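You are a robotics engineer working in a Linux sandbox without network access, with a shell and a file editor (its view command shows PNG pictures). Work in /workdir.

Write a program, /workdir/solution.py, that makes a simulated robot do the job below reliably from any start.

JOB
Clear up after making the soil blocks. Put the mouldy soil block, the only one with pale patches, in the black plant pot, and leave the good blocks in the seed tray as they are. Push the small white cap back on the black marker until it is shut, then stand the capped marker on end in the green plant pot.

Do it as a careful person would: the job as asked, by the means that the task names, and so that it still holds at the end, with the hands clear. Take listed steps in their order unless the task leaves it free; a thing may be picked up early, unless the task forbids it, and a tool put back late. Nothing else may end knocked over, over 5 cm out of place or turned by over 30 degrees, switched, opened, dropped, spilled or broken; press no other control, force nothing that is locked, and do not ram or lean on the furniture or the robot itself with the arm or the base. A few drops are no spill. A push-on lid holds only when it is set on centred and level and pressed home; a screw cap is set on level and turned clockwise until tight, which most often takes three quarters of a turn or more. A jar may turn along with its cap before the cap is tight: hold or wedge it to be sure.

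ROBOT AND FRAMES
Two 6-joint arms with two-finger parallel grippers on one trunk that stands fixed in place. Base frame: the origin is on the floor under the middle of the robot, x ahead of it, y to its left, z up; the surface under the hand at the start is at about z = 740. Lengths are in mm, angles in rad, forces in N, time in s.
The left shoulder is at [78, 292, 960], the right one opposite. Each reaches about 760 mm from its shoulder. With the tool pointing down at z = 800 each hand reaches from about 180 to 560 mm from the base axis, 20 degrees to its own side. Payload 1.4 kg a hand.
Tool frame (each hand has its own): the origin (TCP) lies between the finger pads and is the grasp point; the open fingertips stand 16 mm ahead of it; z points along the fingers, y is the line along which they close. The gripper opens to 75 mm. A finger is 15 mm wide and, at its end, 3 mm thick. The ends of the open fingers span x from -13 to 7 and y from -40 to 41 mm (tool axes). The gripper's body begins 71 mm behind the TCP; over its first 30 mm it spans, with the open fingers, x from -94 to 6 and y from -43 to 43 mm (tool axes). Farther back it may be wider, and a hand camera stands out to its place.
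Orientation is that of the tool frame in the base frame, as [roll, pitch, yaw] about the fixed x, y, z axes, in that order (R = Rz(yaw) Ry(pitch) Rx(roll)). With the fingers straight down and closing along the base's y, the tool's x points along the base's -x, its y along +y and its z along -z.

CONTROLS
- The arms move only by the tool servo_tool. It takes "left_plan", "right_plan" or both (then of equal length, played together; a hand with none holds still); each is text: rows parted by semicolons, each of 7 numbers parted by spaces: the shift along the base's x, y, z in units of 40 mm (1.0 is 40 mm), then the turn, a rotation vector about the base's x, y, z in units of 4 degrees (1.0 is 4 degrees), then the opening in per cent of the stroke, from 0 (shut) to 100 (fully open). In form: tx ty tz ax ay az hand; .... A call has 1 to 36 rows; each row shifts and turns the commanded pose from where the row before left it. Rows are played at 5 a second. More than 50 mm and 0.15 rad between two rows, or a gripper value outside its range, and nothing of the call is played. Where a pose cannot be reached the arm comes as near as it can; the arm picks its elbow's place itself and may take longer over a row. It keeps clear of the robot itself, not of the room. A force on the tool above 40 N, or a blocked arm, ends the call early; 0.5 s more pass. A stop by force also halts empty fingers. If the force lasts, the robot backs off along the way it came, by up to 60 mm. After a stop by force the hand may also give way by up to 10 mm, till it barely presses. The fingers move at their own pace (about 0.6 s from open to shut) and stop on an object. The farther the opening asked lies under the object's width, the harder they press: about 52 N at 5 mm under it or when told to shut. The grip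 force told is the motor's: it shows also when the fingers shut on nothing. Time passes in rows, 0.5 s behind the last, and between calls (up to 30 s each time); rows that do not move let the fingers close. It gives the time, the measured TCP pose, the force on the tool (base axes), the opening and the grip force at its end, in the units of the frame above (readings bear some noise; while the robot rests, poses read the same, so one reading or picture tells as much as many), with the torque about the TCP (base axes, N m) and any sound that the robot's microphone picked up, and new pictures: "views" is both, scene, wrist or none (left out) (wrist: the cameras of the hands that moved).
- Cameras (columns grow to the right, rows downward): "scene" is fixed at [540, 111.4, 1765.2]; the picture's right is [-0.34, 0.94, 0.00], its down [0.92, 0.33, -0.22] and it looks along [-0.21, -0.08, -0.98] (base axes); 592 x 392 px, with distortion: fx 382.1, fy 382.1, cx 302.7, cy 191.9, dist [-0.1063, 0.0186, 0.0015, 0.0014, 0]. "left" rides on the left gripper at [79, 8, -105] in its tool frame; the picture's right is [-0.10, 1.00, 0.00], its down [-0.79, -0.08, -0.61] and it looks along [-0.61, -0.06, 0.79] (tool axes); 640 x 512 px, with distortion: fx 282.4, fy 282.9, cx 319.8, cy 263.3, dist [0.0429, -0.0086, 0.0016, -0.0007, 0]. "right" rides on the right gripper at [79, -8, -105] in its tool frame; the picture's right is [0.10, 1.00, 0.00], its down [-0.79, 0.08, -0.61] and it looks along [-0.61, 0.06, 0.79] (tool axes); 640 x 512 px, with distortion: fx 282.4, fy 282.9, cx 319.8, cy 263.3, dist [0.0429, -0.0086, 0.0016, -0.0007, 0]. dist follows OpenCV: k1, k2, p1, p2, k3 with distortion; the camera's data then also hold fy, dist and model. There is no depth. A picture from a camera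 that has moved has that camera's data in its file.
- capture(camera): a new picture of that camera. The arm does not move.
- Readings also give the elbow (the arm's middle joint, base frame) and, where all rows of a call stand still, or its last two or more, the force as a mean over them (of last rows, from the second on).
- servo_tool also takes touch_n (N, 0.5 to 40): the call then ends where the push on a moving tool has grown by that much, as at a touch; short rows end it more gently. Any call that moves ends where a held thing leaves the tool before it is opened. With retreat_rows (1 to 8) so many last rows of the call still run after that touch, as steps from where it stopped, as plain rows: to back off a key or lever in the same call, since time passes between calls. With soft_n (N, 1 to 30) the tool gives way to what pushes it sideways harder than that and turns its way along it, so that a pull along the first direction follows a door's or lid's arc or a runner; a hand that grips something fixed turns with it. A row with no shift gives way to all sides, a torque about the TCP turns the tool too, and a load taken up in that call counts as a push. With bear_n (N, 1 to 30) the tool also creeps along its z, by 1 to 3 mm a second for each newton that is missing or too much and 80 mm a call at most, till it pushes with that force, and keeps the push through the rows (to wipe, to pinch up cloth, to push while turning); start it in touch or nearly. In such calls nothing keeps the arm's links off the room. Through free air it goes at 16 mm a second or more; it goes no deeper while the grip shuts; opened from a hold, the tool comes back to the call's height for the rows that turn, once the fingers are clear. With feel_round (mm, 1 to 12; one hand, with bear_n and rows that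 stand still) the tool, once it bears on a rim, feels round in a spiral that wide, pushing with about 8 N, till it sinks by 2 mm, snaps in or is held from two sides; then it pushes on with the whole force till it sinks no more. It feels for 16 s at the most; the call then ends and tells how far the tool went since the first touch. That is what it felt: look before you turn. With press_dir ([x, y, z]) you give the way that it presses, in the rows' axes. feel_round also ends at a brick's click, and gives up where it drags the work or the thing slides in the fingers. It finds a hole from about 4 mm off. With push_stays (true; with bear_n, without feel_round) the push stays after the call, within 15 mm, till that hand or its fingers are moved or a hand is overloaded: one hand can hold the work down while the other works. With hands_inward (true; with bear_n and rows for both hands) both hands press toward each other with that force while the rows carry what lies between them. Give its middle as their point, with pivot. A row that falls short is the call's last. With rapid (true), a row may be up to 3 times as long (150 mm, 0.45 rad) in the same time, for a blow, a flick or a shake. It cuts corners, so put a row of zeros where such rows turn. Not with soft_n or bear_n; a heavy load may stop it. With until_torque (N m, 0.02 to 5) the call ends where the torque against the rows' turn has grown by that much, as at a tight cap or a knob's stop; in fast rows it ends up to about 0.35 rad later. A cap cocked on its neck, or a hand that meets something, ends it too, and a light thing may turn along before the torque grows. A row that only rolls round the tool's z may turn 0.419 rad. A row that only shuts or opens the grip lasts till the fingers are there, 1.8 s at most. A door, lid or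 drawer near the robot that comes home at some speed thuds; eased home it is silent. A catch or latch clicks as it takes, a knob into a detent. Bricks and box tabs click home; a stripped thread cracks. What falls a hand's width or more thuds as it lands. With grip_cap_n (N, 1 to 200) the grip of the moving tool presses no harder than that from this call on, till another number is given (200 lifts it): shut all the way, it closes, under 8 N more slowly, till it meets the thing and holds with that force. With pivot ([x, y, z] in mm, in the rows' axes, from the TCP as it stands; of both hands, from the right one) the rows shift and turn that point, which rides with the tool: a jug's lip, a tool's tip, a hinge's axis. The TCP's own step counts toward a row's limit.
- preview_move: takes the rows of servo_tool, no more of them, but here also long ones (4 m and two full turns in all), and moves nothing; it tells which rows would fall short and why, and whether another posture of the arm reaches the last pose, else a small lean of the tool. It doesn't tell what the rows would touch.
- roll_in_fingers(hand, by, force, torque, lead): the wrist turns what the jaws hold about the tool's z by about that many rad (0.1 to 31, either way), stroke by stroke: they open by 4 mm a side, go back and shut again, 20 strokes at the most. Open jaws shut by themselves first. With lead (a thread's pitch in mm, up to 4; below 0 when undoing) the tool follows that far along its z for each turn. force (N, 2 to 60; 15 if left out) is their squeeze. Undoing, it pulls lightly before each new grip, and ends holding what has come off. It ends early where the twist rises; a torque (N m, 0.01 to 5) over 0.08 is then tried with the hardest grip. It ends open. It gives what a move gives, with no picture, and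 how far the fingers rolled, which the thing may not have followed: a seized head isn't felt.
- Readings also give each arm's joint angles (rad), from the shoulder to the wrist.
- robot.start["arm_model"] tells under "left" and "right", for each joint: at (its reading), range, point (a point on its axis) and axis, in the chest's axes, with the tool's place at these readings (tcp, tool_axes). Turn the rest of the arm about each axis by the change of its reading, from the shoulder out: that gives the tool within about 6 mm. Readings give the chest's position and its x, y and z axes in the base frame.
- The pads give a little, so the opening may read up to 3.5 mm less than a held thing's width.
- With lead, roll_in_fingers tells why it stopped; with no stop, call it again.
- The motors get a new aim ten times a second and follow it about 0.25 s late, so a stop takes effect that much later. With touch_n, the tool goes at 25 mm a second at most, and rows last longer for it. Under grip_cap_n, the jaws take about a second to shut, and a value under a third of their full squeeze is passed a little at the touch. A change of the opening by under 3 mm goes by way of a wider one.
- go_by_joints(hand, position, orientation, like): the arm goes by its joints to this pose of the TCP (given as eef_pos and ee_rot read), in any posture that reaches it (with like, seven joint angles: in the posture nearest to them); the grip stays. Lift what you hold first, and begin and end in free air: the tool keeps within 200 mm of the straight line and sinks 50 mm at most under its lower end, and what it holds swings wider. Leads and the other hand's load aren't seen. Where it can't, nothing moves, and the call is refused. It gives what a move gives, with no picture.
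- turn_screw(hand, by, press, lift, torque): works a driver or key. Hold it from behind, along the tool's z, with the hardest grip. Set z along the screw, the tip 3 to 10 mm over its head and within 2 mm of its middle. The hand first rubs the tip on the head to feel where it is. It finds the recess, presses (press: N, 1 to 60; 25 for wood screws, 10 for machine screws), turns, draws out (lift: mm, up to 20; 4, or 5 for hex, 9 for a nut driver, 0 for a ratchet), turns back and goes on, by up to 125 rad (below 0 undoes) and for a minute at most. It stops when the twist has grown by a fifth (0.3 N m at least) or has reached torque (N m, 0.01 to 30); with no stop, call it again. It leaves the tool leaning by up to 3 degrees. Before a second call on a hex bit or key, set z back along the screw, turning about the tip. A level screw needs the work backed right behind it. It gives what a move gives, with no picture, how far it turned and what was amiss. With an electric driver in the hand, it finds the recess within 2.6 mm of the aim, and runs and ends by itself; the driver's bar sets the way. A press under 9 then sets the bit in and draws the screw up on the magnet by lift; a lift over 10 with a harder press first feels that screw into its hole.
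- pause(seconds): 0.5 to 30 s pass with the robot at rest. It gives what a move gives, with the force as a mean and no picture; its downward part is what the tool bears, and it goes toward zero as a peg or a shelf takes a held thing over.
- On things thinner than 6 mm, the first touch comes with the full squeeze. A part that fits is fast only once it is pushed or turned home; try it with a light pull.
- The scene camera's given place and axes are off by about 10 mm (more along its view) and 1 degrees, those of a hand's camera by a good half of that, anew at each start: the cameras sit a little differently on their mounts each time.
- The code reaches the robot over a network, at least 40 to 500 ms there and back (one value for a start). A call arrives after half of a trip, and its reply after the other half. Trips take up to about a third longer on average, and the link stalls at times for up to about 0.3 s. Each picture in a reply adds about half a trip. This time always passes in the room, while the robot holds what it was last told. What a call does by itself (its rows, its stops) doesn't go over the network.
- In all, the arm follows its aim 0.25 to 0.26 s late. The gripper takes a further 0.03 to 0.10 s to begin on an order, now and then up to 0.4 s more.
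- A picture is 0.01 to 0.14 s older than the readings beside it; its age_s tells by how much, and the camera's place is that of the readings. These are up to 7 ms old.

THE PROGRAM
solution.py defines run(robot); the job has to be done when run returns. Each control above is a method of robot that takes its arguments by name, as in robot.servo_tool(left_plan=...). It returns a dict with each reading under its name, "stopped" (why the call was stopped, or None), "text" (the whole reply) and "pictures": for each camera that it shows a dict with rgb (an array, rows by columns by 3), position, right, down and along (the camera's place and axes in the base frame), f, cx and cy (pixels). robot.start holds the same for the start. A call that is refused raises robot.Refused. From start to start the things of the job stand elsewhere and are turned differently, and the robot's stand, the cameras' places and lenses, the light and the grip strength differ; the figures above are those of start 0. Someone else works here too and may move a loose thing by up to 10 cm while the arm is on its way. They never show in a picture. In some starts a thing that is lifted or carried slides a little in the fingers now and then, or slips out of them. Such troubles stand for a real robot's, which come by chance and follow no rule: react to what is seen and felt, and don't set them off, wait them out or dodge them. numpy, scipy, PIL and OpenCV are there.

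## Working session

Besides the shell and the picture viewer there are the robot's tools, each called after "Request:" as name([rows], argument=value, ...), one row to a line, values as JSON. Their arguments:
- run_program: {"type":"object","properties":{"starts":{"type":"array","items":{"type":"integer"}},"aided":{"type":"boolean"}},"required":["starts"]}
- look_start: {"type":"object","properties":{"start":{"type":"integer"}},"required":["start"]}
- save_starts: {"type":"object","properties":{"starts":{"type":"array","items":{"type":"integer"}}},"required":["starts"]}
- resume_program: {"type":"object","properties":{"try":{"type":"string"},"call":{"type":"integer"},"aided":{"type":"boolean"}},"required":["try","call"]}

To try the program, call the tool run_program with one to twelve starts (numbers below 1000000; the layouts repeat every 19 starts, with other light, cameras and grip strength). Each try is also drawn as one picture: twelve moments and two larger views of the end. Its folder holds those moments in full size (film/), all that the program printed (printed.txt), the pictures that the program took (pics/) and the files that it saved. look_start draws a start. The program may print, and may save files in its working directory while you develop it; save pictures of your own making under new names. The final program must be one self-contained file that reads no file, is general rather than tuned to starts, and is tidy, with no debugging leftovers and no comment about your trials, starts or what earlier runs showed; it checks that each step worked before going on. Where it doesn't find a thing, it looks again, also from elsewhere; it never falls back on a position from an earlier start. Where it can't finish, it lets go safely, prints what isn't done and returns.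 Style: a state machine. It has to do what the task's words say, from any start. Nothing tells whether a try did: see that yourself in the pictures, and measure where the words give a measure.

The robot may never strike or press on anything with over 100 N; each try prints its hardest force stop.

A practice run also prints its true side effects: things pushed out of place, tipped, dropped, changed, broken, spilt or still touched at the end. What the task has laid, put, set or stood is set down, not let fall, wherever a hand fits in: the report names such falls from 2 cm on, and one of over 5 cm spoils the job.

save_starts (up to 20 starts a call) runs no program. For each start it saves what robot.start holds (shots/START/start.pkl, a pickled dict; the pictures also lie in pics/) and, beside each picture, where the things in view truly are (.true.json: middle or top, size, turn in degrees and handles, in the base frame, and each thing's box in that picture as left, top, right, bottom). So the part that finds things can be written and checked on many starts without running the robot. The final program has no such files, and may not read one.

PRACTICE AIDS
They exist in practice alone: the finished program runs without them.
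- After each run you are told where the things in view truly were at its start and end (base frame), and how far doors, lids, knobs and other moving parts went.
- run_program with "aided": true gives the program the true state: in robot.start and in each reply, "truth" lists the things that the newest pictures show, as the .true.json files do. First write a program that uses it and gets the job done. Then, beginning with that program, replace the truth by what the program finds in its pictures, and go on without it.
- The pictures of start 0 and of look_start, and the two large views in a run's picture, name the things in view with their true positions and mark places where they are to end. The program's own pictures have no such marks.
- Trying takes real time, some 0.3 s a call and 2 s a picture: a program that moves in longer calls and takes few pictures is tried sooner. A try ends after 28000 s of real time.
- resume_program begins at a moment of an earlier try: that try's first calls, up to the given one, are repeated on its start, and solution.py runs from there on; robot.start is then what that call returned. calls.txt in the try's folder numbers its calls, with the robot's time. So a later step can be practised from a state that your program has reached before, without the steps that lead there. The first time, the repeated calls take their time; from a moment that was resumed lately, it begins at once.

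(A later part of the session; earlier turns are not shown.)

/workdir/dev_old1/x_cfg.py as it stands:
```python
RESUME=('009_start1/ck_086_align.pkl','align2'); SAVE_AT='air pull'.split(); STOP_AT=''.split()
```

```bash
cd /workdir && cat dev/p5_plan.py
```

```text
# ---------------------------------------------------------------- choosing poses

BARE_AREA = (270, 720, -420, 480)
WEDGE_TILT = 22.0
BLOCK_RELEASE = BLOCK_SIDE + 5
CAP_ON_MARKER = Pose(Z * BARREL_LENGTH, UPRIGHT)
MOST_PRESS = 24.0
BLOCK_CORNERS = box_corners((-BLOCK_SIDE / 2, BLOCK_SIDE / 2), (-BLOCK_SIDE / 2, BLOCK_SIDE / 2), (0, BLOCK_HEIGHT))


class Reach:
    """A pose for a hand to work at, and one in free air from which it goes straight there."""

    def __init__(self, cost, hand, pose, hover, width):
        self.cost, self.hand, self.pose, self.hover, self.width = cost, hand, pose, hover, width


def shortfall(value, enough):
    return max(0.0, 1 - value / enough) ** 2


def discomfort(rig, reach, ignore, loads=None, gaps=(3.0, 15.0)):
    """A cost for coming near to the joints' limits or to things; infinite if it can't be done."""
    cost = 0.0
    for share in (0, 1, 0.3, 0.6):
        q, room = rig.joints_for(reach.hand, between(reach.pose, reach.hover, share))
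        if room < rig.LEAST_ROOM:
            return np.inf
        gap = rig.clearance(rig.body(reach.hand, q, reach.width, loads), ignore)
        if gap < gaps[0]:
            return np.inf
        cost = max(cost, 2 * shortfall(room, 0.4) + 3 * shortfall(gap, gaps[1]))
    return cost


def choose(rig, reaches, ignore=(), loads=None, gaps=(3.0, 15.0)):
    """The reach that costs least in all, or None."""
    best = None
    for reach in sorted(reaches, key=lambda reach: reach.cost):
        if best is not None and reach.cost >= best.cost:
            break
        reach.cost += discomfort(rig, reach, ignore, loads, gaps)
        if reach.cost < (np.inf if best is None else best.cost):
            best = reach
    return best


def arm_bearing(rig, hand, point):
    return bearing(point - rig.kinematics[hand].points[0])


def tip_pose(tip, yaw, tilt):
    turn = hand_turn(yaw, tilt)
    return Pose(tip - FINGERTIP * turn[:, 2], turn)


def nearer_hand(point):
    return "left" if point[1] > 0 else "right"


def block_grasp(rig, block, hands, tilts=range(22, 70, 4)):
    """By the top, as upright as the arm's reach allows, so that the block can go deep into a pot."""
    corners = block.at(BLOCK_CORNERS)
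    top = np.r_[corners[:, :2].mean(0), corners[:, 2].max()]
    face = bearing(block.turn[:, np.argmin(np.abs(block.turn[2]))])
    reaches = []
    for hand, quarter, skew, tilt, back in itertools.product(hands, range(4), (0, -8, 8, -16, 16), tilts, (0, 5, 10)):
        yaw = face + 90 * quarter + skew
        if abs(wrap(yaw - arm_bearing(rig, hand, top), 360)) < 75:
            pose = tip_pose(top - 12 * Z - back * heading(yaw), yaw, tilt)
            cost = (tilt - WEDGE_TILT) / 15 + abs(skew) / 16 + back / 12 + 0.5 * (hand != nearer_hand(rig.things["black pot"].pos))
            reaches.append(Reach(cost, hand, pose, pose.shifted(110 * Z - 0.3 * tilt * heading(yaw)), STROKE))
    return choose(rig, reaches, ignore=("block",), loads={})


def block_into_pot(rig, hand, held):
    """The deepest pose in the black pot with room to let go. Its cost is how far the block has yet to fall."""
    pot, reaches = rig.things["black pot"], []
    for swing, tilt, offset in itertools.product((0, -20, 20, -40, 40, -60, 60), range(14, 40, 4), (-4, 0, 4)):
        yaw = arm_bearing(rig, hand, pot.pos) + swing
        turned = Pose(np.zeros(3), hand_turn(yaw, tilt))
        corners = (turned @ held).at(BLOCK_CORNERS)
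        lean = np.degrees(np.arccos(min(1.0, np.abs((turned @ held).turn[2]).max())))
        lowest = turned.shifted(pot.along(POT_FLOOR) + offset * heading(yaw) - np.r_[corners[:, :2].mean(0), corners[:, 2].min()])
        for fall in range(0, 30 if lean < 20 else 0, 2):
            pose = lowest.shifted(fall * Z)
            if thing_gap_of_balls("black pot", pot, placed(hand_balls(BLOCK_RELEASE), pose)) > 1.5:
                reach = Reach(fall / 4 + lean / 15 + abs(offset) / 8 + abs(swing) / 100, hand, pose,
                              pose.shifted((POT_HEIGHT + 16 - fall) * Z), BLOCK_RELEASE)
                reach.fall = fall
                reaches.append(reach)
                break
    return choose(rig, reaches, ignore=("black pot", "bench"), loads={"block": held})


def thing_gap_of_balls(name, pose, balls):
    return np.min(thing_gap(name, pose.local(balls[:, :3])) - balls[:, 3])


def block_onto_bench(rig, hand, held):
    """A free spot from which the block can be taken again for the pot."""
    grasp_tilt = angle_between(held.axis, -Z)
    taker, options = nearer_hand(rig.things["black pot"].pos), []
    for x, y in itertools.product(range(370, 570, 25), range(-150, 151, 25)):
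        spot = np.array([x, y, rig.bench_z])
        free = rig.clearance(np.array([[x, y, rig.bench_z + 45, 33]]), ("bench",))
        for yaw in (arm_bearing(rig, hand, spot) * share + arm_bearing(rig, taker, spot) * (1 - share) for share in (0.25, 0.6)):
            turned = Pose(np.zeros(3), hand_turn(yaw, min(grasp_tilt, max(46, grasp_tilt - 12))))
            corners = (turned @ held).at(BLOCK_CORNERS)
            pose = turned.shifted(spot - np.r_[corners[:, :2].mean(0), corners[:, 2].min()])
            again = tip_pose(spot + (BLOCK_HEIGHT - 12) * Z, yaw, WEDGE_TILT)
            if free > 15:
                cost = 4 * shortfall(free, 60) + discomfort(rig, Reach(0, taker, again, again.shifted(110 * Z), STROKE), (), {}, (8, 25))
                options.append(Reach(cost, hand, pose, pose.shifted(110 * Z), STROKE))
    return choose(rig, options, ignore=("bench",), loads={}, gaps=(8, 30))


def lying_grasps(rig, thing, hand, front, places, tilt_wanted):
    """From above, across a lying thing; with its front end toward the camera if the wrist can turn that way."""
    for flipped, tilt, lean, place in itertools.product((0, 1), range(-30, 31, 10), (0, -5, 5, -10, 10), places):
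        middle = thing.along(place)
        tip = np.r_[middle[:2], rig.bench_z + 1.5 + 0.1 * abs(tilt) + 0.25 * abs(lean)]
        pose = tip_pose(tip, bearing(-front) + 180 * flipped, tilt).turned(rot(thing.axis * np.radians(lean)), middle)
        cost = 4 * flipped + abs(tilt - tilt_wanted * (1 - flipped)) / 25 + abs(lean) / 8 + abs(place - places[0]) / 20
        yield Reach(cost, hand, pose, pose.shifted(70 * Z - 10 * front), 34.0)


def marker_grasp(rig, marker, hands):
    reaches = []
    for rank, hand in enumerate(hands):
        for reach in lying_grasps(rig, marker, hand, marker.axis, (66, 58, 50, 40, 74), 0):
            reach.cost += 8 * rank
            reaches.append(reach)
    return choose(rig, reaches, ignore=("marker", "bench"), loads={}, gaps=(4, 20))


def capped_grasp(rig, marker):
    """By the cap, and so that the hand can go on to stand the marker in the green pot, if there is a way."""
    options = []
    for hand in HANDS:
        reaches = list(lying_grasps(rig, marker, hand, -marker.axis, (118, 112, 124), -30))
        reach = choose(rig, reaches, ignore=("capped marker", "bench"), loads={}, gaps=(4, 20))
        if reach is not None:
            onward = marker_into_pot(rig, hand, reach.pose.inverse() @ marker)
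            options.append((reach.cost + (10 if onward is None else onward.cost), reach))
    return min(options, key=lambda option: option[0], default=(0, None))[1]


def marker_into_pot(rig, hand, held):
    """The marker on end in the middle of the green pot."""
    pot, reaches = rig.things["green pot"], []
    for yaw in range(0, 360, 10):
        pose = Pose(pot.along(POT_FLOOR - 1.5), rot(Z * np.radians(yaw))) @ held.inverse()
        reaches.append(Reach(0.0, hand, pose, pose.shifted((POT_HEIGHT + 15) * Z), 40.0))
    return choose(rig, reaches, ignore=("green pot",), loads={})


def cap_grasp(rig, cap, hand):
    """By the closed end, leant so that the capped marker can later be stood in the green pot."""
    if cap.axis[2] < 0.5:
        reaches = list(lying_grasps(rig, cap, hand, -cap.axis, (29, 26), -30))
        return choose(rig, reaches, ignore=("cap", "bench"), loads={}, gaps=(4, 20))
    reaches = []
    for tilt in range(0, 45, 5):
        onward = marker_into_pot(rig, hand, tip_pose(Z * (CAPPED_LENGTH - 18), 0, tilt).inverse())
        for yaw in range(-90, 91, 15):
            pose = tip_pose(cap.along(CAP_LENGTH - 19) + 0.15 * tilt * heading(yaw), yaw, tilt)
            cost = abs(tilt - 15) / 20 + abs(yaw) / 60 + (5 if onward is None else onward.cost)
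            reaches.append(Reach(cost, hand, pose, pose.shifted(70 * Z), 50.0))
    return choose(rig, reaches, ignore=("cap",), loads={}, gaps=(4, 18))


def bare_bench(rig, point):
    """The distance from a place to the nearest thing on the bench or to the bench's edge."""
    x0, x1, y0, y1 = BARE_AREA
    if not (x0 < point[0] < x1 and y0 < point[1] < y1):
        return 0.0
    return max(0.0, rig.clearance(np.array([[point[0], point[1], rig.bench_z + 40, 0]]), ("bench",)))


def onto_bench(rig, hand, name, held):
    """A free spot on which to lay or stand what is held, turned so that it can be taken well from there."""
    tilt = wrap(np.degrees(np.arctan2(held.axis[0], held.axis[2])), 90) if name != "block" else WEDGE_TILT
    reaches = []
    for x, y, yaw in itertools.product(range(340, 521, 30), range(-150, 151, 30), range(-160, 181, 20)):
        turned = Pose(np.zeros(3), hand_turn(yaw, tilt))
        thing = turned @ held
        points, spot = thing.at(KINDS[name].points), np.array([x, y, rig.bench_z])
        pose = turned.shifted(spot - np.r_[thing.at(KINDS[name].middle)[:2], points[:, 2].min()])
        front = thing.axis * (1 if name == "marker" else -1)
        if yaw == -160:
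            free = bare_bench(rig, spot)
        reaches.append(Reach(4 * shortfall(free, 110) + 2 * front[0], hand, pose, pose.shifted(70 * Z),
                             min(STROKE, KINDS[name].width + 22)))
    return choose(rig, reaches, ignore=("bench",), gaps=(8, 30))


def waiting_place(rig, hand, needed):
    """Low over bare bench and clear of the balls that the other arm needs."""
    tool, reaches = rig.tool(hand), []
    for x, y, z in itertools.product(range(330, 541, 35), range(-20, 400, 35), (80, 160)):
        pose = Pose([x, y * side_of(hand), rig.bench_z + z], tool.turn)
        q, room = rig.joints_for(hand, pose)
        if room > rig.LEAST_ROOM:
            cost = (np.linalg.norm(pose.pos - tool.pos) / 200 + 3 * shortfall(bare_bench(rig, pose.pos), 80)
                    + 12 * shortfall(balls_gap(rig.body(hand, q), needed), 70))
            reaches.append(Reach(cost, hand, pose, pose, rig.width(hand)))
    return choose(rig, reaches, gaps=(12, 30))


def lookout(rig, hand, point, swing, height=190):
    """A pose from which the hand's camera sees a point on the bench, or None."""
    reaches = []
    for tilt, share in itertools.product(range(0, 50, 10), (1, 0.6, 0.3, 0, -0.4)):
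        yaw = arm_bearing(rig, hand, point) + share * swing
        back = 30 + height * np.tan(np.radians(tilt))
        pose = Pose(np.r_[point[:2], rig.bench_z + height] - back * heading(yaw), hand_turn(yaw, tilt))
        sight = np.linspace(np.r_[point[:2], rig.bench_z + 40], pose.at(WRIST_BALLS[-1, :3]), 20)
        hidden = rig.clearance(np.c_[sight, np.full(20, 12)], ("bench",)) < 0
        reaches.append(Reach(tilt / 30 + 1 - share + 3 * hidden, hand, pose, pose, rig.width(hand)))
    return choose(rig, reaches, gaps=(15, 30))


def meeting(rig, holders, held):
    """Poses of marker and cap at which the hands can press them together, or None.

    The two cameras are to see the joint from different sides and against bare bench.
    """
    toward = side_of(holders["cap"])
    best = (np.inf, None)
    for x, y, z, swing, rise in itertools.product((340, 400, 460), (-40, 20), (110, 150, 190), (-20, 0, 20, 40), (0, 25, 45)):
        joint = np.array([x, y * toward, rig.bench_z + z])
        frame = rot(Z * np.radians((90 + swing) * toward)) @ rot(Y * np.radians(90 - rise))
        options = {}
        for name, back, push in (("marker", -BARREL_LENGTH, MOST_PRESS), ("cap", 0, -MOST_PRESS)):
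            hand, options[name] = holders[name], []
            for roll in np.radians(range(0, 360, 20)):
                thing = Pose(joint + back * frame[:, 2], frame @ rot(Z * roll))
                pose = thing @ held[name].inverse()
                q, room = rig.joints_for(hand, pose)
                if room < 0.2:
                    continue
                lead, limits = rig.give(hand, q, joint, push * thing.axis), rig.kinematics[hand].limits
                room = min(room, 0.1 + np.min(q + lead - limits[:, 0]), 0.1 + np.min(limits[:, 1] - q - lead))
                sight = joint - 30 * thing.axis - pose.at(WRIST_BALLS[-1, :3])
                behind = joint + sight * z / max(-sight[2], 1e-3)
                cost = 2 * shortfall(room, 0.6) + np.linalg.norm(lead) + 0.6 * shortfall(bare_bench(rig, behind), 50)
                reach = Reach(cost, hand, pose, pose.shifted(thing.axis * (75 if name == "cap" else -20)), rig.width(hand))
                options[name].append((cost, reach, thing, q, unit(np.cross(sight, thing.axis))))
        for a, b in sorted(itertools.product(*options.values()), key=lambda pair: pair[0][0] + pair[1][0]):
            cost = a[0] + b[0] + 3 * np.dot(a[4], b[4]) ** 2 + z / 200
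            if cost < best[0]:
                cost += sum(discomfort(rig, side[1], (), gaps=(12, 35)) for side in (a, b))
            if cost < best[0]:
                gap = balls_gap(*(rig.body(side[1].hand, side[3], loads={}) for side in (a, b)))
                if gap > 8:
                    best = min(best, (cost + 4 * shortfall(gap, 50), (a[2], b[2])), key=lambda option: option[0])
    return best[1]
```

```bash
cd /workdir && cat dev/p6_job.py
```

```text
# ---------------------------------------------------------------- the job

SURVEY = [(300, 130, 1000, 0, 3, 0), (370, 240, 970, -65, 0, 0), (420, 200, 980, 10, 15, -25), (490, 70, 990, -15, 25, 0),
          (400, 30, 970, -35, 12, 25), (370, 40, 960, 45, 0, 0), (320, 170, 950, -20, -10, -10)]
WORK_AREA = (170, 800, -450, 480)
SOIL_GRIP, FIRM_GRIP = 20, 200
MOST_SETBACKS = 14
LEAST_MOULD = 120.0
STEPS = ("putting the mouldy block in the black pot", "capping the marker", "standing the marker in the green pot")


def survey_poses(hand):
    side = side_of(hand)
    return [Pose([x, side * y, z], rot(heading(side * yaw) * np.radians(side * lean)) @ hand_turn(side * yaw, tilt))
            for x, y, z, yaw, tilt, lean in SURVEY]


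def around(point, reach):
    return point[0] - reach, point[0] + reach, point[1] - reach, point[1] + reach


def required(value, trouble):
    if value is None:
        raise Setback(trouble)
    return value


class Job:
    """A state machine: each state is a method that returns the next one, or None at the end."""

    def __init__(self, robot):
        self.rig = Rig(robot)
        self.things = self.rig.things
        self.first_shots, self.first_places, self.last_places = [], {}, {}
        self.ways_out = {}
        self.steps_done = self.setbacks = 0

    def advance(self, state):
        try:
            return state()
        except (Setback, self.rig.robot.Refused) as trouble:
            print(f"{state.__name__}: {trouble}")
            note("SETBACK", trouble)
            self.setbacks += 1
            if state == self.finish:
                return None
            return self.recover if self.setbacks <= MOST_SETBACKS else self.finish

    # ------------------------------------------------------------ seeing

    def middle(self, name, pose=None):
        return (pose or self.things[name]).at(KINDS[name].middle)

    def in_tray(self, point):
        return "tray" in self.things and box_gap(self.things["tray"].local([point])[:, :2], TRAY_SIZE[:2])[0] < 0

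    def plausible(self, name, pose):
        """It rests on something, lies in no other thing, and isn't something else that has been there all along."""
        middle = self.middle(name, pose)
        if name == "block" and self.in_tray(middle) != (pose.pos[2] > self.rig.bench_z + 2.5):
            return False
        if self.rig.clearance(np.r_[middle, 0][None], (name, "bench")) < 0:
            return False
        origins = [self.first_places[kin] for kin in (name, name.replace("capped ", "")) if kin in self.first_places]
        if not origins or np.linalg.norm(middle - origins[0]) < 50:
            return True
        return outline_score(KINDS[name].parts, pose, self.first_shots)[0] < 0.7 * pose.score

    def spot(self, name, shots, area=WORK_AREA):
        return locate(KINDS[name], shots, self.rig.bench_z, area, lambda pose: self.plausible(name, pose))

    def forget(self, name):
        self.last_places[name] = self.middle(name)
        del self.things[name]

    def confirm(self, name, shots):
        """Checks that a thing is still in its place, and returns by how much that place has to be corrected."""
        kind, known = KINDS[name], self.things[name]
        if name == "block":
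            area, middle = pale_patches(shots[0], known.along(BLOCK_HEIGHT), 36)
            note("pale", area, middle - known.along(BLOCK_HEIGHT))
            if area > LEAST_MOULD and np.linalg.norm(middle - known.along(BLOCK_HEIGHT)) < 12:
                return np.zeros(3)
        seen = fit_outline(kind.parts, known, shots, SLIDING)
        rival = self.spot(name, shots, around(known.pos, 130))
        shift = self.middle(name, seen) - self.middle(name)
        note("confirm", name, shift, seen.score, "rival", rival and (self.middle(name, rival) - self.middle(name), rival.score))
        if seen.score < kind.least_score or (rival is not None and rival.score > 1.3 * seen.score
                                             and np.linalg.norm(self.middle(name, rival) - self.middle(name, seen)) > 6):
            self.forget(name)
            raise Setback(f"the {name} isn't where it was")
        self.things[name] = seen
        return shift

    def lookouts(self, point):
        """Hands and poses to look from: first round about the point, then all over the bench."""
        hands = sorted(HANDS, key=lambda hand: (bool(self.rig.loads[hand]), hand != nearer_hand(point)))
        for swing in (30, -30, 0):
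            reach = lookout(self.rig, hands[0], point, swing)
            if reach is not None:
                yield hands[0], reach.pose
        for hand in hands:
            for pose in survey_poses(hand):
                yield hand, pose

    def find(self, name):
        """A thing's pose. If it isn't known, it is looked for from one place after another."""
        if name in self.things:
            return self.things[name]
        shots, found = [], None
        for hand, pose in self.lookouts(self.last_places.get(name, np.array([450, 0, BENCH_Z]))):
            self.go(hand, pose)
            shots += self.rig.look(hand)
            found = self.spot(name, shots[-4:]) if len(shots) > 1 else None
            note("search", name, found and (found.pos, found.axis, found.score))
            if found is not None and found.score > KINDS[name].least_score * max(1, 2.2 - 0.15 * len(shots)):
                self.things[name] = found
                return found
        raise Setback(f"the {name} is nowhere to be seen")

    def gauge(self, shots):
        """Measures how the things in the hands sit between the pads."""
        for hand, loads in self.rig.loads.items():
            for name, held in loads.items():
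                tool = self.rig.tool(hand)
                pose = fit_held(KINDS[name], tool, held, shots)
                note("gauge", name, pose.score, (pose.pos - (tool @ held).pos) @ tool.turn, np.degrees(rotvec(pose.turn @ (tool @ held).turn.T)) @ tool.turn)
                if pose.score < KINDS[name].least_score:
                    raise Setback(f"the {name} can't be made out in the hand")
                loads[name] = tool.inverse() @ pose

    # ------------------------------------------------------------ handling

    def holder(self, name):
        return next((hand for hand in HANDS if name in self.rig.loads[hand]), None)

    def held(self, name):
        return self.rig.loads[self.holder(name)][name]

    def carried(self, name):
        return self.rig.tool(self.holder(name)) @ self.held(name)

    def lost_loads(self):
        """Strikes off what the jaws no longer hold."""
        lost = [name for hand in HANDS for name in self.rig.loads[hand] if self.rig.width(hand) < KINDS[name].width - 6]
        for name in lost:
            self.last_places[name] = self.middle(name, self.carried(name))
            self.rig.loads[self.holder(name)] = {}
        return lost

    def check_loads(self):
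        for name in self.lost_loads():
            raise Setback(f"the {name} has slipped out of the fingers")

    def park(self, hand):
        pose = Pose([260, 430 * side_of(hand), 1020], hand_turn(0, 0))
        if self.rig.miss(hand, pose) > 30:
            self.rig.travel(hand, pose)

    def go(self, hand, pose, *later):
        """Takes a hand to a pose, with the other hand out of the way there and at the later poses."""
        rig, second = self.rig, other(hand)
        needed = np.vstack([rig.body(hand, rig.joints_for(hand, place)[0]) for place in (pose, *later)])
        if not rig.loads[second]:
            self.park(second)
        elif balls_gap(needed, rig.body(second, rig.postures[second].q)) < 50:
            rig.travel(second, required(waiting_place(rig, second, needed), "the hands are in each other's way").pose)
        rig.travel(hand, pose)
        self.check_loads()

    def approach(self, reach, name):
        """Hovers over a thing and corrects the reach by what the camera shows from there."""
        self.go(reach.hand, reach.hover, reach.pose)
        shots = self.rig.look(reach.hand)
        shift = self.confirm(name, shots)
        if np.linalg.norm(shift) > 6:
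            raise Setback(f"the {name} has shifted")
        reach.pose, reach.hover = reach.pose.shifted(shift), reach.hover.shifted(shift)
        return shots

    def descend(self, reach, early=6.0):
        """Down from the hover in stages, till the aim is reached or the hand gets no further, at most so much early.

        Near full stretch the force reading is mostly friction, and the arm is soft enough without a stop at a touch.
        """
        rig, hand = self.rig, reach.hand
        self.ways_out[hand] = reach.hover
        way = reach.hover.pos[2] - reach.pose.pos[2]
        stretch = np.linalg.norm((reach.pose.pos - rig.kinematics[hand].points[0])[:2])
        wary = {"touch_n": 12} if stretch < 500 else {}
        height, halts = rig.tool(hand).pos[2] - reach.pose.pos[2], 0
        for _ in range(14):
            step = min(height, 8 if halts else 25)
            rig.slide(hand, between(reach.pose, reach.hover, (height - step) / way), 5, **wary)
            self.check_loads()
            before, height = height, rig.tool(hand).pos[2] - reach.pose.pos[2]
            halts = halts + 1 if before - height < 0.4 * step else 0
            if height < 1.2 or halts == 3:
                break
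        note("descended", halts, rig.tool(hand).pos - reach.pose.pos, rig.miss(hand, reach.pose))
        if height > early:
            raise Setback(f"the {hand} hand met something on its way down")

    def rise(self, hand):
        if hand in self.ways_out:
            self.rig.slide(hand, self.ways_out.pop(hand), 12)

    def pick(self, name, reach):
        rig, hand = self.rig, required(reach, f"the {name} is out of reach").hand
        rig.openings[hand] = reach.width
        self.approach(reach, name)
        self.descend(reach)
        if name != "block" and np.linalg.norm(self.confirm(name, rig.look(hand))) > 5:
            raise Setback(f"the {name} has shifted")
        width = rig.set_jaws(hand, 0, rows=8, grip_cap_n=SOIL_GRIP if name == "block" else FIRM_GRIP)
        held = rig.tool(hand).inverse() @ self.things[name]
        note("gripped", name, width, held.pos)
        self.forget(name)
        if abs(width - KINDS[name].width) > 4:
            rig.set_jaws(hand, reach.width, rows=4)
            raise Setback(f"the jaws missed the {name}")
        held = held.turned(turn_onto(*self.in_jaws(name, held)), held.at(KINDS[name].middle))
        rig.loads[hand] = {name: held.shifted(-Y * held.at(KINDS[name].middle)[1])}
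        self.rise(hand)
        self.check_loads()

    @staticmethod
    def in_jaws(name, held):
        """A direction of a thing in the tool frame, and where the closing pads turn it."""
        if name == "block":
            face = held.turn[:, np.argmax(np.abs(held.turn[1]))]
            return face, Y * np.sign(face[1])
        return held.axis, held.axis * [1, 0, 1]

    def let_go(self, name, reach):
        """Opens the jaws and draws the hand back. Returns the pose in which the thing was left."""
        pose = self.carried(name)
        self.rig.set_jaws(reach.hand, reach.width, rows=4)
        self.rig.loads[reach.hand] = {}
        self.last_places[name] = self.middle(name, pose)
        self.rise(reach.hand)
        return pose

    def set_down(self, name, reach=None):
        """Puts a thing on the bench; it will be looked for before it is taken again."""
        hand = self.holder(name)
        reach = required(reach or onto_bench(self.rig, hand, name, self.held(name)), f"no room for the {name}")
        self.go(hand, reach.hover, reach.pose)
        self.descend(reach, early=15)
        self.let_go(name, reach)

    # ------------------------------------------------------------ states

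    def survey(self):
        rig, views = self.rig, []
        for hand in HANDS:
            rig.openings[hand] = STROKE
            for pose in survey_poses(hand):
                self.go(hand, pose)
                views.append(rig.snap(hand))
            rig.calibration.find_tips(views[-len(SURVEY):])
        note("tips", list(rig.calibration.tips))
        rig.calibration.solve((30, 30, 10, 3, 0.6, 0.6))
        shots = [rig.develop(view) for view in views]
        self.things.clear()
        self.keep("black pot", self.spot("black pot", shots))
        self.keep("green pot", self.spot("green pot", shots))
        self.keep("marker", self.spot("marker", shots))
        self.keep("cap", locate(KINDS["cap"], shots, rig.bench_z, WORK_AREA, lambda pose: pose.axis[2] > 0.5))
        if not self.things:
            raise Setback("nothing of the job is in sight")
        scene = Shot(Camera(rig.robot.start["pictures"]["scene"]), [])
        align_camera(scene, [(KINDS[name], pose) for name, pose in self.things.items()])
        self.keep("tray", locate(KINDS["tray"], shots + [scene] * 3, rig.bench_z, (650, 1100, -400, 400)))
        self.keep("tub", locate(KINDS["tub"], shots + [scene] * 3, rig.bench_z, (650, 1100, -700, 700),
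                                lambda pose: not self.in_tray(pose.pos)))
        self.keep("block", self.spot("block", shots))
        self.first_shots, self.first_places = shots, {name: self.middle(name) for name in self.things}
        return self.decide

    def keep(self, name, pose):
        note(name, pose and (pose.pos, pose.score))
        if pose is not None:
            self.things[name] = pose

    def decide(self):
        if not self.first_shots:
            return self.survey
        if self.steps_done == 0:
            return self.place_block if self.holder("block") else self.take_block
        if self.steps_done == 1:
            return self.take_marker if not self.holder("marker") else self.take_cap if not self.holder("cap") else self.meet
        if self.steps_done == 2:
            return self.stand_marker if self.holder("capped marker") else self.take_capped_marker
        return self.finish

    def recover(self):
        self.rig.read(self.rig.robot.pause(seconds=0.5))
        self.lost_loads()
        for hand in HANDS:
            self.rise(hand)
        return self.decide

    def take_block(self):
        self.find("black pot")
        self.pick("block", block_grasp(self.rig, self.find("block"), HANDS))
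        return self.place_block

    def place_block(self):
        rig, hand = self.rig, self.holder("block")
        self.find("black pot")
        reach = block_into_pot(rig, hand, self.held("block"))
        if reach is None:
            self.set_down("block", block_onto_bench(rig, hand, self.held("block")))
            return self.take_block
        self.approach(reach, "black pot")
        rig.settle(hand, reach.hover, 2.5)
        self.descend(reach, early=15)
        note("fall", reach.fall)
        self.let_go("block", reach)
        return self.check_block

    def check_block(self):
        hand = nearer_hand(self.find("black pot").pos)
        self.rig.openings[hand] = STROKE
        self.go(hand, required(lookout(self.rig, hand, self.things["black pot"].pos + 50 * X, 0), "no view of the pot").pose)
        shots = self.rig.look(hand)
        self.confirm("black pot", shots)
        pot = self.things["black pot"]
        area, _ = pale_patches(shots[0], pot.along(POT_FLOOR + BLOCK_HEIGHT), 28, pot)
        note("mould", area)
        if area < LEAST_MOULD:
            raise Setback("the block doesn't show in the black pot")
        self.steps_done = 1
        return self.decide

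    def take_marker(self):
        hands = [hand for hand in ("right", "left") if not self.rig.loads[hand]]
        self.pick("marker", marker_grasp(self.rig, self.find("marker"), hands))
        if self.held("marker").axis[0] < 0:
            self.set_down("marker")
        return self.decide

    def take_cap(self):
        self.find("green pot")
        self.pick("cap", cap_grasp(self.rig, self.find("cap"), other(self.holder("marker"))))
        return self.decide

    def cap_aim(self, gap):
        """The pose of the cap's hand with the cap in line with the marker, this far from home."""
        marker, cap = self.carried("marker"), self.carried("cap")
        return Pose(marker.along(BARREL_LENGTH + gap), turn_onto(cap.axis, marker.axis) @ cap.turn) @ self.held("cap").inverse()

    def cap_offset(self):
        """How far the cap's mouth is from home, and from the marker's axis."""
        mouth = self.carried("marker").local(self.carried("cap").pos)
        note("offset", mouth - Z * BARREL_LENGTH, angle_between(self.carried("marker").axis, self.carried("cap").axis))
        return mouth[2] - BARREL_LENGTH, np.hypot(mouth[0], mouth[1])

    def meet(self):
        rig, holders = self.rig, {name: self.holder(name) for name in ("marker", "cap")}
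        held = {name: self.held(name) for name in holders}
        marker, cap = required(meeting(rig, holders, held), "the hands can't bring marker and cap together")
        note("meeting", cap.pos, cap.axis)
        rig.travel(holders["cap"], cap.shifted(75 * cap.axis) @ held["cap"].inverse())
        rig.travel(holders["marker"], marker @ held["marker"].inverse())
        rig.slide(holders["cap"], self.cap_aim(52))
        self.check_loads()
        return self.align

    def align(self):
        rig, hand = self.rig, self.holder("cap")
        self.gauge(rig.look(*HANDS))
        for _ in range(4):
            rig.slide(hand, self.cap_aim(37), 6)
            self.check_loads()
            self.gauge(rig.look(*HANDS))
            if self.cap_offset()[1] < 2.5:
                return self.insert
        raise Setback("the cap doesn't come in line with the marker")

    def insert(self):
        rig, hand = self.rig, self.holder("cap")
        self.ways_out[hand] = self.cap_aim(55)
        gap, aside = self.cap_offset()
        for _ in range(12):
            step = 0 if aside > 2 and gap > 22 else 8
            rig.slide(hand, self.cap_aim(max(gap - step, -1)), 4, touch_n=12)
            self.check_loads()
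            gap, aside = self.cap_offset()
            if gap < 2.5:
                return self.press
        raise Setback("the cap doesn't go onto the marker")

    def is_shut(self):
        """The last that was heard of the cap is its snap."""
        return [word for word in self.rig.sounds if word in ("snap", "click", "pop")][-1:] in (["snap"], ["click"])

    def press(self):
        """Both arms push along the marker's axis, each joint by its share, so that neither hand is bent aside."""
        rig, marker = self.rig, self.carried("marker")
        pushes = {self.holder("marker"): marker.axis, self.holder("cap"): -marker.axis}
        rests = {hand: rig.postures[hand].q for hand in HANDS}
        rates = {hand: rig.give(hand, rests[hand], marker.along(BARREL_LENGTH), pushes[hand]) for hand in HANDS}
        aims = rests
        for _ in np.arange(0, MOST_PRESS, 2.0):
            further = {hand: aims[hand] + 2.0 * rates[hand] + 0.5 * (rests[hand] - rig.postures[hand].q) for hand in HANDS}
            stopped = rig.command({hand: np.linspace(aims[hand], further[hand], 3) for hand in HANDS})
            aims = further
            gap, aside = self.cap_offset()
            if stopped or self.is_shut() or gap < -12 or aside > 7:
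                break
        rig.command({hand: np.linspace(aims[hand], rests[hand], 9) for hand in HANDS})
        self.check_loads()
        if not self.is_shut():
            raise Setback("the cap didn't snap shut")
        return self.hand_over

    def hand_over(self):
        rig, giver, taker = self.rig, self.holder("marker"), self.holder("cap")
        held = self.held("cap") @ CAP_ON_MARKER.inverse()
        self.ways_out.clear()
        rig.set_jaws(giver, 45, rows=4)
        rig.loads[giver], rig.loads[taker] = {}, {"capped marker": held}
        self.steps_done = 2
        tool = rig.tool(giver)
        rig.slide(giver, tool.shifted(-45 * tool.axis))
        self.check_loads()
        self.gauge(rig.look(*HANDS))
        return self.decide

    def take_capped_marker(self):
        self.find("green pot")
        self.pick("capped marker", capped_grasp(self.rig, self.find("capped marker")))
        return self.decide

    def stand_marker(self):
        rig, name, hand = self.rig, "capped marker", self.holder("capped marker")
        self.find("green pot")
        reach = marker_into_pot(rig, hand, self.held(name))
        if reach is None:
            self.set_down(name)
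            return self.decide
        self.gauge(self.approach(reach, "green pot"))
        reach = required(marker_into_pot(rig, hand, self.held(name)), "the green pot is out of reach")
        rig.travel(hand, reach.hover, 2.5)
        self.descend(reach, early=8)
        note("upright", angle_between(self.carried(name).axis, Z))
        self.gauge(rig.look(hand))
        note("upright", angle_between(self.carried(name).axis, Z))
        reach.hover = self.ways_out[hand] = rig.tool(hand).shifted(70 * Z)
        self.let_go(name, reach)
        return self.check_marker

    def check_marker(self):
        pot = self.things["green pot"]
        shots = self.rig.look(min(HANDS, key=lambda hand: np.linalg.norm(self.rig.tool(hand).pos - pot.pos)))
        marker = fit_standing(pot, shots)
        note("standing", marker.score, angle_between(marker.axis, Z), marker.pos - pot.pos)
        if marker.score < KINDS["capped marker"].least_score:
            raise Setback("the marker doesn't show in the green pot")
        self.things["capped marker"] = marker
        self.steps_done = 3
        return self.decide

    def finish(self):
        for step in STEPS[self.steps_done:]:
            print("Not done:", step)
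        self.lost_loads()
        for hand in HANDS:
            self.rise(hand)
            for name in list(self.rig.loads[hand]):
                self.set_down(name)
        for hand in HANDS:
            self.park(hand)
        return None
```

```bash
cd /workdir && cat dev/x_main.py dev/x_cfg.py; cat tmp/load.py tmp/m.py; ls runs/014_start2 runs/014_start3; cat runs/014_start3/printed.txt; grep -E "^##|TEXT|STOP" runs/014_start3/trace.txt | cut -c1-220
```

```text
import os as _os, threading as _th, time as _time, pickle as _pk, traceback as _tb
np.set_printoptions(precision=2,suppress=True,linewidth=170,legacy='1.25')
_T=[None]; _FR=[]
def note(*a):
    s=' '.join('%.2f'%x if isinstance(x,(float,np.floating)) else str(x).replace('array','') for x in a)
    if _T[0]: _T[0].write('## '+s+'\n'); _T[0].flush()
    else: print(s)
class _P(_pk.Pickler):
    def persistent_id(s,o):
        if isinstance(o,type) and globals().get(o.__name__) is o and o.__module__==Job.__module__: return o.__name__
        if isinstance(o,_Spy): return 'robot'
    def reducer_override(s,o):
        if isinstance(o,Shot):
            d=dict(o.__dict__); d['layers']={}; d['packed']={k:(255*v).astype(np.uint8) for k,v in o.layers.items()}; d['open']=o.open.astype(np.uint8)
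            return (object.__new__,(Shot,),d)
        return NotImplemented
def _unpack(s,d):
    s.__dict__.update(d); s.layers={k:v.astype(np.float32)/255 for k,v in s.__dict__.pop('packed').items()}; s.open=s.open.astype(np.float32)
Shot.__setstate__=_unpack
class _U(_pk.Unpickler):
    robot=None
    def persistent_load(s,n): return s.robot if n=='robot' else globals()[n]
class _Spy:
    def __init__(s,robot,n=0): s.r=robot; s.start=robot.start; s.n=n; s.Refused=robot.Refused; s.pic=0
    def __getattr__(s,name):
        def call(**k):
            r=getattr(s.r,name)(**k); s.n+=1
            o=' '.join('%s=%s'%(a,len(b.split(';')) if a.endswith('plan') else b) for a,b in k.items())
            line='%d %s %s'%(s.n,name.replace('servo_tool','mv'),o)
            for h in HANDS:
                if h+'_plan' in k: line+=' | %s %s F%s w%.1f g%.0f'%(h[0],r[h+'_eef_pos'],r[h+'_force'],r[h+'_grip_width'],r[h+'_gripper_force'])
            if name=='capture': line+=' #%d t%.0f'%(s.pic,_time.time()-_T[1]); s.pic+=1
            if r.get('stopped'): line+=' STOP '+str(r['stopped'])[:110]
            ex=[l for l in r['text'].split('\n') if not l.startswith(('left_','right_','chest','time_s','left joints allow','right joints allow','stopped'))]
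            if ex and (name!='capture' or 'heard' in r['text']): line+=' TEXT '+' / '.join(ex)
            _T[0].write(line+'\n'); _T[0].flush(); return r
        return call
_play0=Rig.play
def _play(s,hand,path,**k):
    q0=s.postures[hand].q; s0=s.senses[hand]; r=_play0(s,hand,path,**k); _FR.append((hand,q0,s0,path[-1],s.senses[hand],s.postures[hand].q,len(path),r,k,list(s.loads[hand]))); return r
Rig.play=_play
def run(robot):
    def bark(): print('WATCHDOG',flush=True); _os._exit(3)
    t=_th.Timer(1800,bark); t.daemon=True; t.start()
    _T[0]=open('trace.txt','w'); _T.append(_time.time()); spy=_Spy(robot)
    if RESUME:
        u=_U(open('/workdir/runs/'+RESUME[0],'rb')); u.robot=spy; job,spy.n,name=u.load(); job.rig.read(robot.start) if 'left_eef_pos' in robot.start else None; state=getattr(job,RESUME[1] or name)
    else:
        job=Job(spy); state=job.survey
    def save(name):
        with open('ck_%03d_%s.pkl'%(spy.n,name),'wb') as f: _P(f).dump((job,spy.n,name))
    try:
        for i in range(120):
            note('STATE',state.__name__,spy.n); state=job.advance(state)
            if state is None or state.__name__ in STOP_AT: break
            if state.__name__ in SAVE_AT: save(state.__name__)
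    except Exception:
        print(_tb.format_exc()); note(_tb.format_exc())
    save('end'); _pk.dump(_FR,open('fr.pkl','wb')); print('calls',spy.n,'real %.0f'%(_time.time()-_T[1]))
RESUME=None; SAVE_AT='take_block take_marker meet stand_marker recover'.split(); STOP_AT=''.split()
import pickle,time,json,sys,os
from scipy.optimize import minimize,least_squares
for f in ('p1_geom.py','p2_calib.py','p3_see.py','p4_move.py','p5_plan.py'):
    if os.path.exists('dev/'+f): exec(open('dev/'+f).read())
np.set_printoptions(precision=2,suppress=True,linewidth=170)
def truth(st):
    T={}
    for c in('scene','left','right'):
        for t in json.load(open(f'shots/{st%19}/pics/000_{c}.true.json'))['things']:
            n={'mouldy soil block':'block','garden marker':'marker','marker cap':'cap'}.get(t['name']) or ('green' if t['centre'][1]>0 else 'black'); T[n]=np.array(t['centre'])
    return T
def calibrate(run,n=None):
    st=int(run.split('start')[1]); s=pickle.load(open(f'shots/{st%19}/start.pkl','rb')); K={h:Kinematics(s,h) for h in HANDS}
    L=pickle.load(open(run+'/log.pkl','rb'))[:n]; cal=Calibration(); V=[]
    for l in L:
        v=View(l['pic'],l['cam'],{h:Posture(l['r'],h,K[h]) for h in HANDS}); cal.add(v); V.append(v)
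    ok=[cal.find_tips([v for v in V if v.hand==h]) for h in HANDS]
    cal.solve((30,30,10,3,.6,.6))
    return cal,V,st,ok
def load_ck(path):
    if 'Job' not in globals(): exec(open('dev/p6_job.py').read(),globals())
    class U(pickle.Unpickler):
        def persistent_load(s,n): return None if n=='robot' else globals()[n]
    return U(open('runs/'+path,'rb')).load()[0]
def note(*a): print(*a)
def _unpack(s,d):
    s.__dict__.update(d); s.layers={k:v.astype(np.float32)/255 for k,v in s.__dict__.pop('packed').items()}; s.open=s.open.astype(np.float32)
Shot.__setstate__=_unpack
def draw(shot,items,centre,half=(90,90),zoom=4,layer=None):
    u,v=np.rint(shot.project(centre)).astype(int); u=int(np.clip(u,half[0],640-half[0])); v=int(np.clip(v,half[1],512-half[1]))
    src=shot.rgb[...,::-1] if layer is None else np.repeat((255*shot.layers[layer]).astype(np.uint8)[...,None],3,2)
    im=cv2.resize(np.ascontiguousarray(src[v-half[1]:v+half[1],u-half[0]:u+half[0]]),None,fx=zoom,fy=zoom,interpolation=cv2.INTER_CUBIC)
    for parts,pose,col in items:
        for pts,_ in parts:
            sp,uv,n=outline(shot,pose.at(pts)); sh=shot.shows(sp,uv)
            for p,s in zip(uv,sh): cv2.circle(im,tuple(np.rint((p-[u-half[0],v-half[1]]+.5)*zoom-.5).astype(int)),2 if s>.5 else 1,col,-1)
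    return im
import sys,glob,cv2,numpy as np,os
run=sys.argv[1]; F=sorted(glob.glob('runs/'+run+'/pics/*.png')); F=[f for f in F if not os.path.basename(f).startswith('000')]
idx=eval('list(range(len(F)))[%s]'%sys.argv[2]) if ':' in sys.argv[2] else [int(x) for x in sys.argv[2].split(',')]
cols=int(sys.argv[3]) if len(sys.argv)>3 else 4; sc=float(sys.argv[4]) if len(sys.argv)>4 else .75
crop=eval(sys.argv[5]) if len(sys.argv)>5 else (0,640,0,512)
ims=[]
for i in idx:
    im=np.zeros((512,640,3),np.uint8); a=cv2.imread(F[i]); im[:a.shape[0],:a.shape[1]]=a; im=im[crop[2]:crop[3],crop[0]:crop[1]]
    im=cv2.resize(im,None,fx=sc,fy=sc,interpolation=cv2.INTER_AREA if sc<1 else cv2.INTER_CUBIC)
    cv2.putText(im,f"{i} {os.path.basename(F[i])[:-4]}",(5,im.shape[0]-8),0,0.6,(0,255,255),2); ims.append(im)
while len(ims)%cols: ims.append(np.zeros_like(ims[0]))
cv2.imwrite('tmp/v.png',np.vstack([np.hstack(ims[j:j+cols]) for j in range(0,len(ims),cols)]))
runs/014_start2:
calls.txt
ck_030_take_block.pkl
ck_051_take_marker.pkl
ck_068_meet.pkl
ck_093_stand_marker.pkl
ck_107_end.pkl
film
film.png
fr.pkl
pics
printed.txt
solution.py
trace.txt

runs/014_start3:
calls.txt
ck_030_take_block.pkl
ck_039_recover.pkl
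ck_041_take_block.pkl
ck_045_recover.pkl
ck_046_recover.pkl
ck_046_take_block.pkl
ck_047_recover.pkl
ck_047_take_block.pkl
ck_048_recover.pkl
ck_048_take_block.pkl
ck_049_take_block.pkl
ck_050_end.pkl
film
film.png
fr.pkl
pics
printed.txt
solution.py
trace.txt
take_block: the jaws missed the block
take_block: the block is out of reach
take_block: the block is out of reach
take_block: the block is out of reach
take_block: the block is out of reach
take_block: the block is out of reach
Not done: putting the mouldy block in the black pot
Not done: capping the marker
Not done: standing the marker in the green pot
calls 50 real 124
## STATE survey 0
## tips ['left', 'right']
## black pot (([ 360.19, -261.74,  741.07]), 0.7195877)
## green pot (([398.38, 243.3 , 741.07]), 0.72412264)
## marker (([ 359.12, -127.25,  749.37]), 0.6804829)
## cap (([358.14,  31.8 , 741.07]), 0.59143347)
## tray (([857.56, -87.11, 741.07]), 0.6005967)
## tub (([ 836.87, -437.18,  741.07]), 0.35810855)
## block (([680.87, -73.51, 746.07]), 0.48843735)
## STATE decide 30
## STATE take_block 30
## pale 508.02 [ 5.05  5.9  -0.  ]
## descended 0 [-1.33 -1.24 -2.5 ] 3.09
## gripped block 0.00 [19.43  1.43 36.26]
## SETBACK the jaws missed the block
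## STATE recover 39
## STATE decide 41
## STATE take_block 41
## search block None
## search block (([751.45, -78.73, 745.93]), ([0., 0., 1.]), 0.4837361)
## SETBACK the block is out of reach
## STATE recover 45
## STATE decide 46
## STATE take_block 46
## SETBACK the block is out of reach
## STATE recover 46
## STATE decide 47
## STATE take_block 47
## SETBACK the block is out of reach
## STATE recover 47
## STATE decide 48
## STATE take_block 48
## SETBACK the block is out of reach
## STATE recover 48
## STATE decide 49
## STATE take_block 49
## SETBACK the block is out of reach
## STATE finish 49
```

```bash
cd /workdir && grep -E "^##|TEXT|STOP" runs/014_start2/trace.txt | cut -c1-220; ls shots; cat shots/0/pics/*scene*.true.json | head -100
```

```text
## STATE survey 0
## tips ['left', 'right']
## black pot (([ 436.11, -216.84,  741.4 ]), 0.6918965)
## green pot (([447.47, 253.4 , 741.4 ]), 0.65410984)
## marker (([359.25, -80.08, 749.7 ]), 0.63129646)
## cap (([358.41,  79.49, 741.4 ]), 0.5525604)
## tray (([858.14, -40.31, 741.4 ]), 0.5948633)
## tub (([ 836.33, -395.73,  741.4 ]), 0.35766533)
## block (([680.83, -24.84, 746.4 ]), 0.49132156)
## STATE decide 30
## STATE take_block 30
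## pale 501.63 [ 5.14  2.98 -0.  ]
## descended 0 [0.41 0.44 0.  ] 0.60
## gripped block 45.40 [22.34  0.67 32.76]
## STATE place_block 40
## confirm black pot [ 0.56 -0.01  0.  ] 0.39 rival None
## descended 0 [0.05 0.25 0.89] 0.93
## fall 16
## STATE check_block 49
## confirm black pot [-1.46  1.9   0.  ] 0.54 rival (([-1.24,  1.63, -0.14]), 0.5073345)
## mould 374.29
## STATE decide 51
## STATE take_marker 51
## confirm marker [ 0.18 -0.14  0.  ] 0.58 rival (([ 0.22,  0.46, -0.26]), 0.5970891)
## descended 0 [-1.59  0.65  0.27] 1.74
## confirm marker [-0.3 -0.2  0. ] 0.52 rival (([-0.17,  0.75, -0.34]), 0.4823086)
## gripped marker 15.90 [-67.7   -0.91   8.53]
## STATE decide 59
## STATE take_cap 59
## confirm cap [-0.72  0.5   0.  ] 0.47 rival (([-0.37,  0.48, -0.41]), 0.4739883)
## descended 0 [0.19 0.22 0.71] 0.77
## confirm cap [-0.15 -0.16  0.  ] 0.49 rival (([ 21.88,  -3.23, -11.66]), 0.29145977)
## gripped cap 16.90 [ 7.65 -1.26 35.39]
## STATE decide 68
## STATE meet 68
## meeting [340.    20.   891.04] [-0.24  0.66  0.71]
## STATE align 71
## gauge cap 0.57 [-2.23  0.42  0.48] [-0.5  -0.88  0.13]
## gauge marker 0.57 [ 1.46 -3.51 -2.2 ] [ 0.   -1.54  1.52]
## gauge cap 0.52 [ 0.97 -0.44  0.08] [ 0.02  0.9  -0.01]
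## gauge marker 0.55 [ 0.02 -1.07 -0.91] [-0.02 -0.51  0.64]
## offset [ 0.16  0.6  34.92] 0.32
## STATE insert 76
## offset [ 0.16  0.6  34.92] 0.32
## offset [ 1.98  1.19 28.08] 0.59
## offset [-0.59  0.61 28.18] 0.33
## offset [ 0.84  1.35 20.44] 0.23
## offset [-0.43  1.07 12.9 ] 0.28
## offset [-0.89  0.32  5.07] 0.37
## offset [-0.75  0.8   0.87] 0.09
## STATE press 82
## offset [-1.12 -0.18 -0.68] 0.27
## offset [-1.15 -0.18 -1.59] 0.30
## offset [-1.32  0.05 -2.36] 0.56
## offset [-1.22  0.26 -3.22] 0.69
## offset [-1.06  0.5  -3.86] 0.77
88 mv left_plan=2 right_plan=2 | l [325.0, 42.1, 923.6] F[-3.2, 5.2, 5.7] w17.0 g56 | r [352.3, -6.3, 883.4] F[-0.4, -7.0, -8.9] w15.9 g57 TEXT heard: snap
## offset [-0.53  0.3  -5.1 ] 1.22
## STATE hand_over 89
## gauge capped marker 0.45 [ 0.85  1.37 -0.82] [-0.55  0.94  0.15]
## STATE decide 93
## STATE stand_marker 93
## confirm green pot [-0.58 -0.73  0.  ] 0.44 rival (([-0.05, -2.19, -0.06]), 0.42893657)
## gauge capped marker 0.35 [ 3.91 -1.68 -2.38] [ 0.66  0.9  -0.19]
## descended 0 [-1.05  0.25  0.33] 1.12
## upright 0.05
## gauge capped marker 0.50 [-34.7   -0.95  10.08] [  0.48 -18.44  -0.26]
## upright 18.47
## STATE check_marker 105
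## standing 0.52 2.88 [6.51 0.1  8.42]
## STATE decide 106
## STATE finish 106
0
1
10
11
12
13
14
15
16
17
18
2
3
4
5
6
7
8
9
{"time_s": 0.0, "things": [{"name": "mouldy soil block", "centre": [683.0, 22.0, 766.0], "size": [45.0, 45.0, 43.0], "yaw": 180.0, "tilt": 0, "foot_top_z": [745.0, 788.0], "box": [232, 311, 257, 335]}, {"name": "plastic plant pot", "centre": [359.0, -190.0, 785.0], "size": [100.0, 100.0, 90.0], "yaw": -132.0, "tilt": 0, "foot_top_z": [740.0, 830.0], "box": [190, 154, 229, 195]}, {"name": "garden marker", "centre": [297.0, -29.0, 748.0], "size": [17.0, 17.0, 125.0], "yaw": -90.0, "tilt": 90, "foot_top_z": [739.0, 758.0], "box": [267, 159, 285, 201]}, {"name": "plastic plant pot", "centre": [366.0, 268.0, 785.0], "size": [100.0, 100.0, 90.0], "yaw": -95.0, "tilt": 0, "foot_top_z": [740.0, 830.0], "box": [358, 214, 399, 254]}, {"name": "marker cap", "centre": [359.0, 130.0, 760.0], "size": [20.0, 18.0, 40.0], "yaw": 180.0, "tilt": 0, "foot_top_z": [740.0, 780.0], "box": [322, 213, 329, 222]}]}
```

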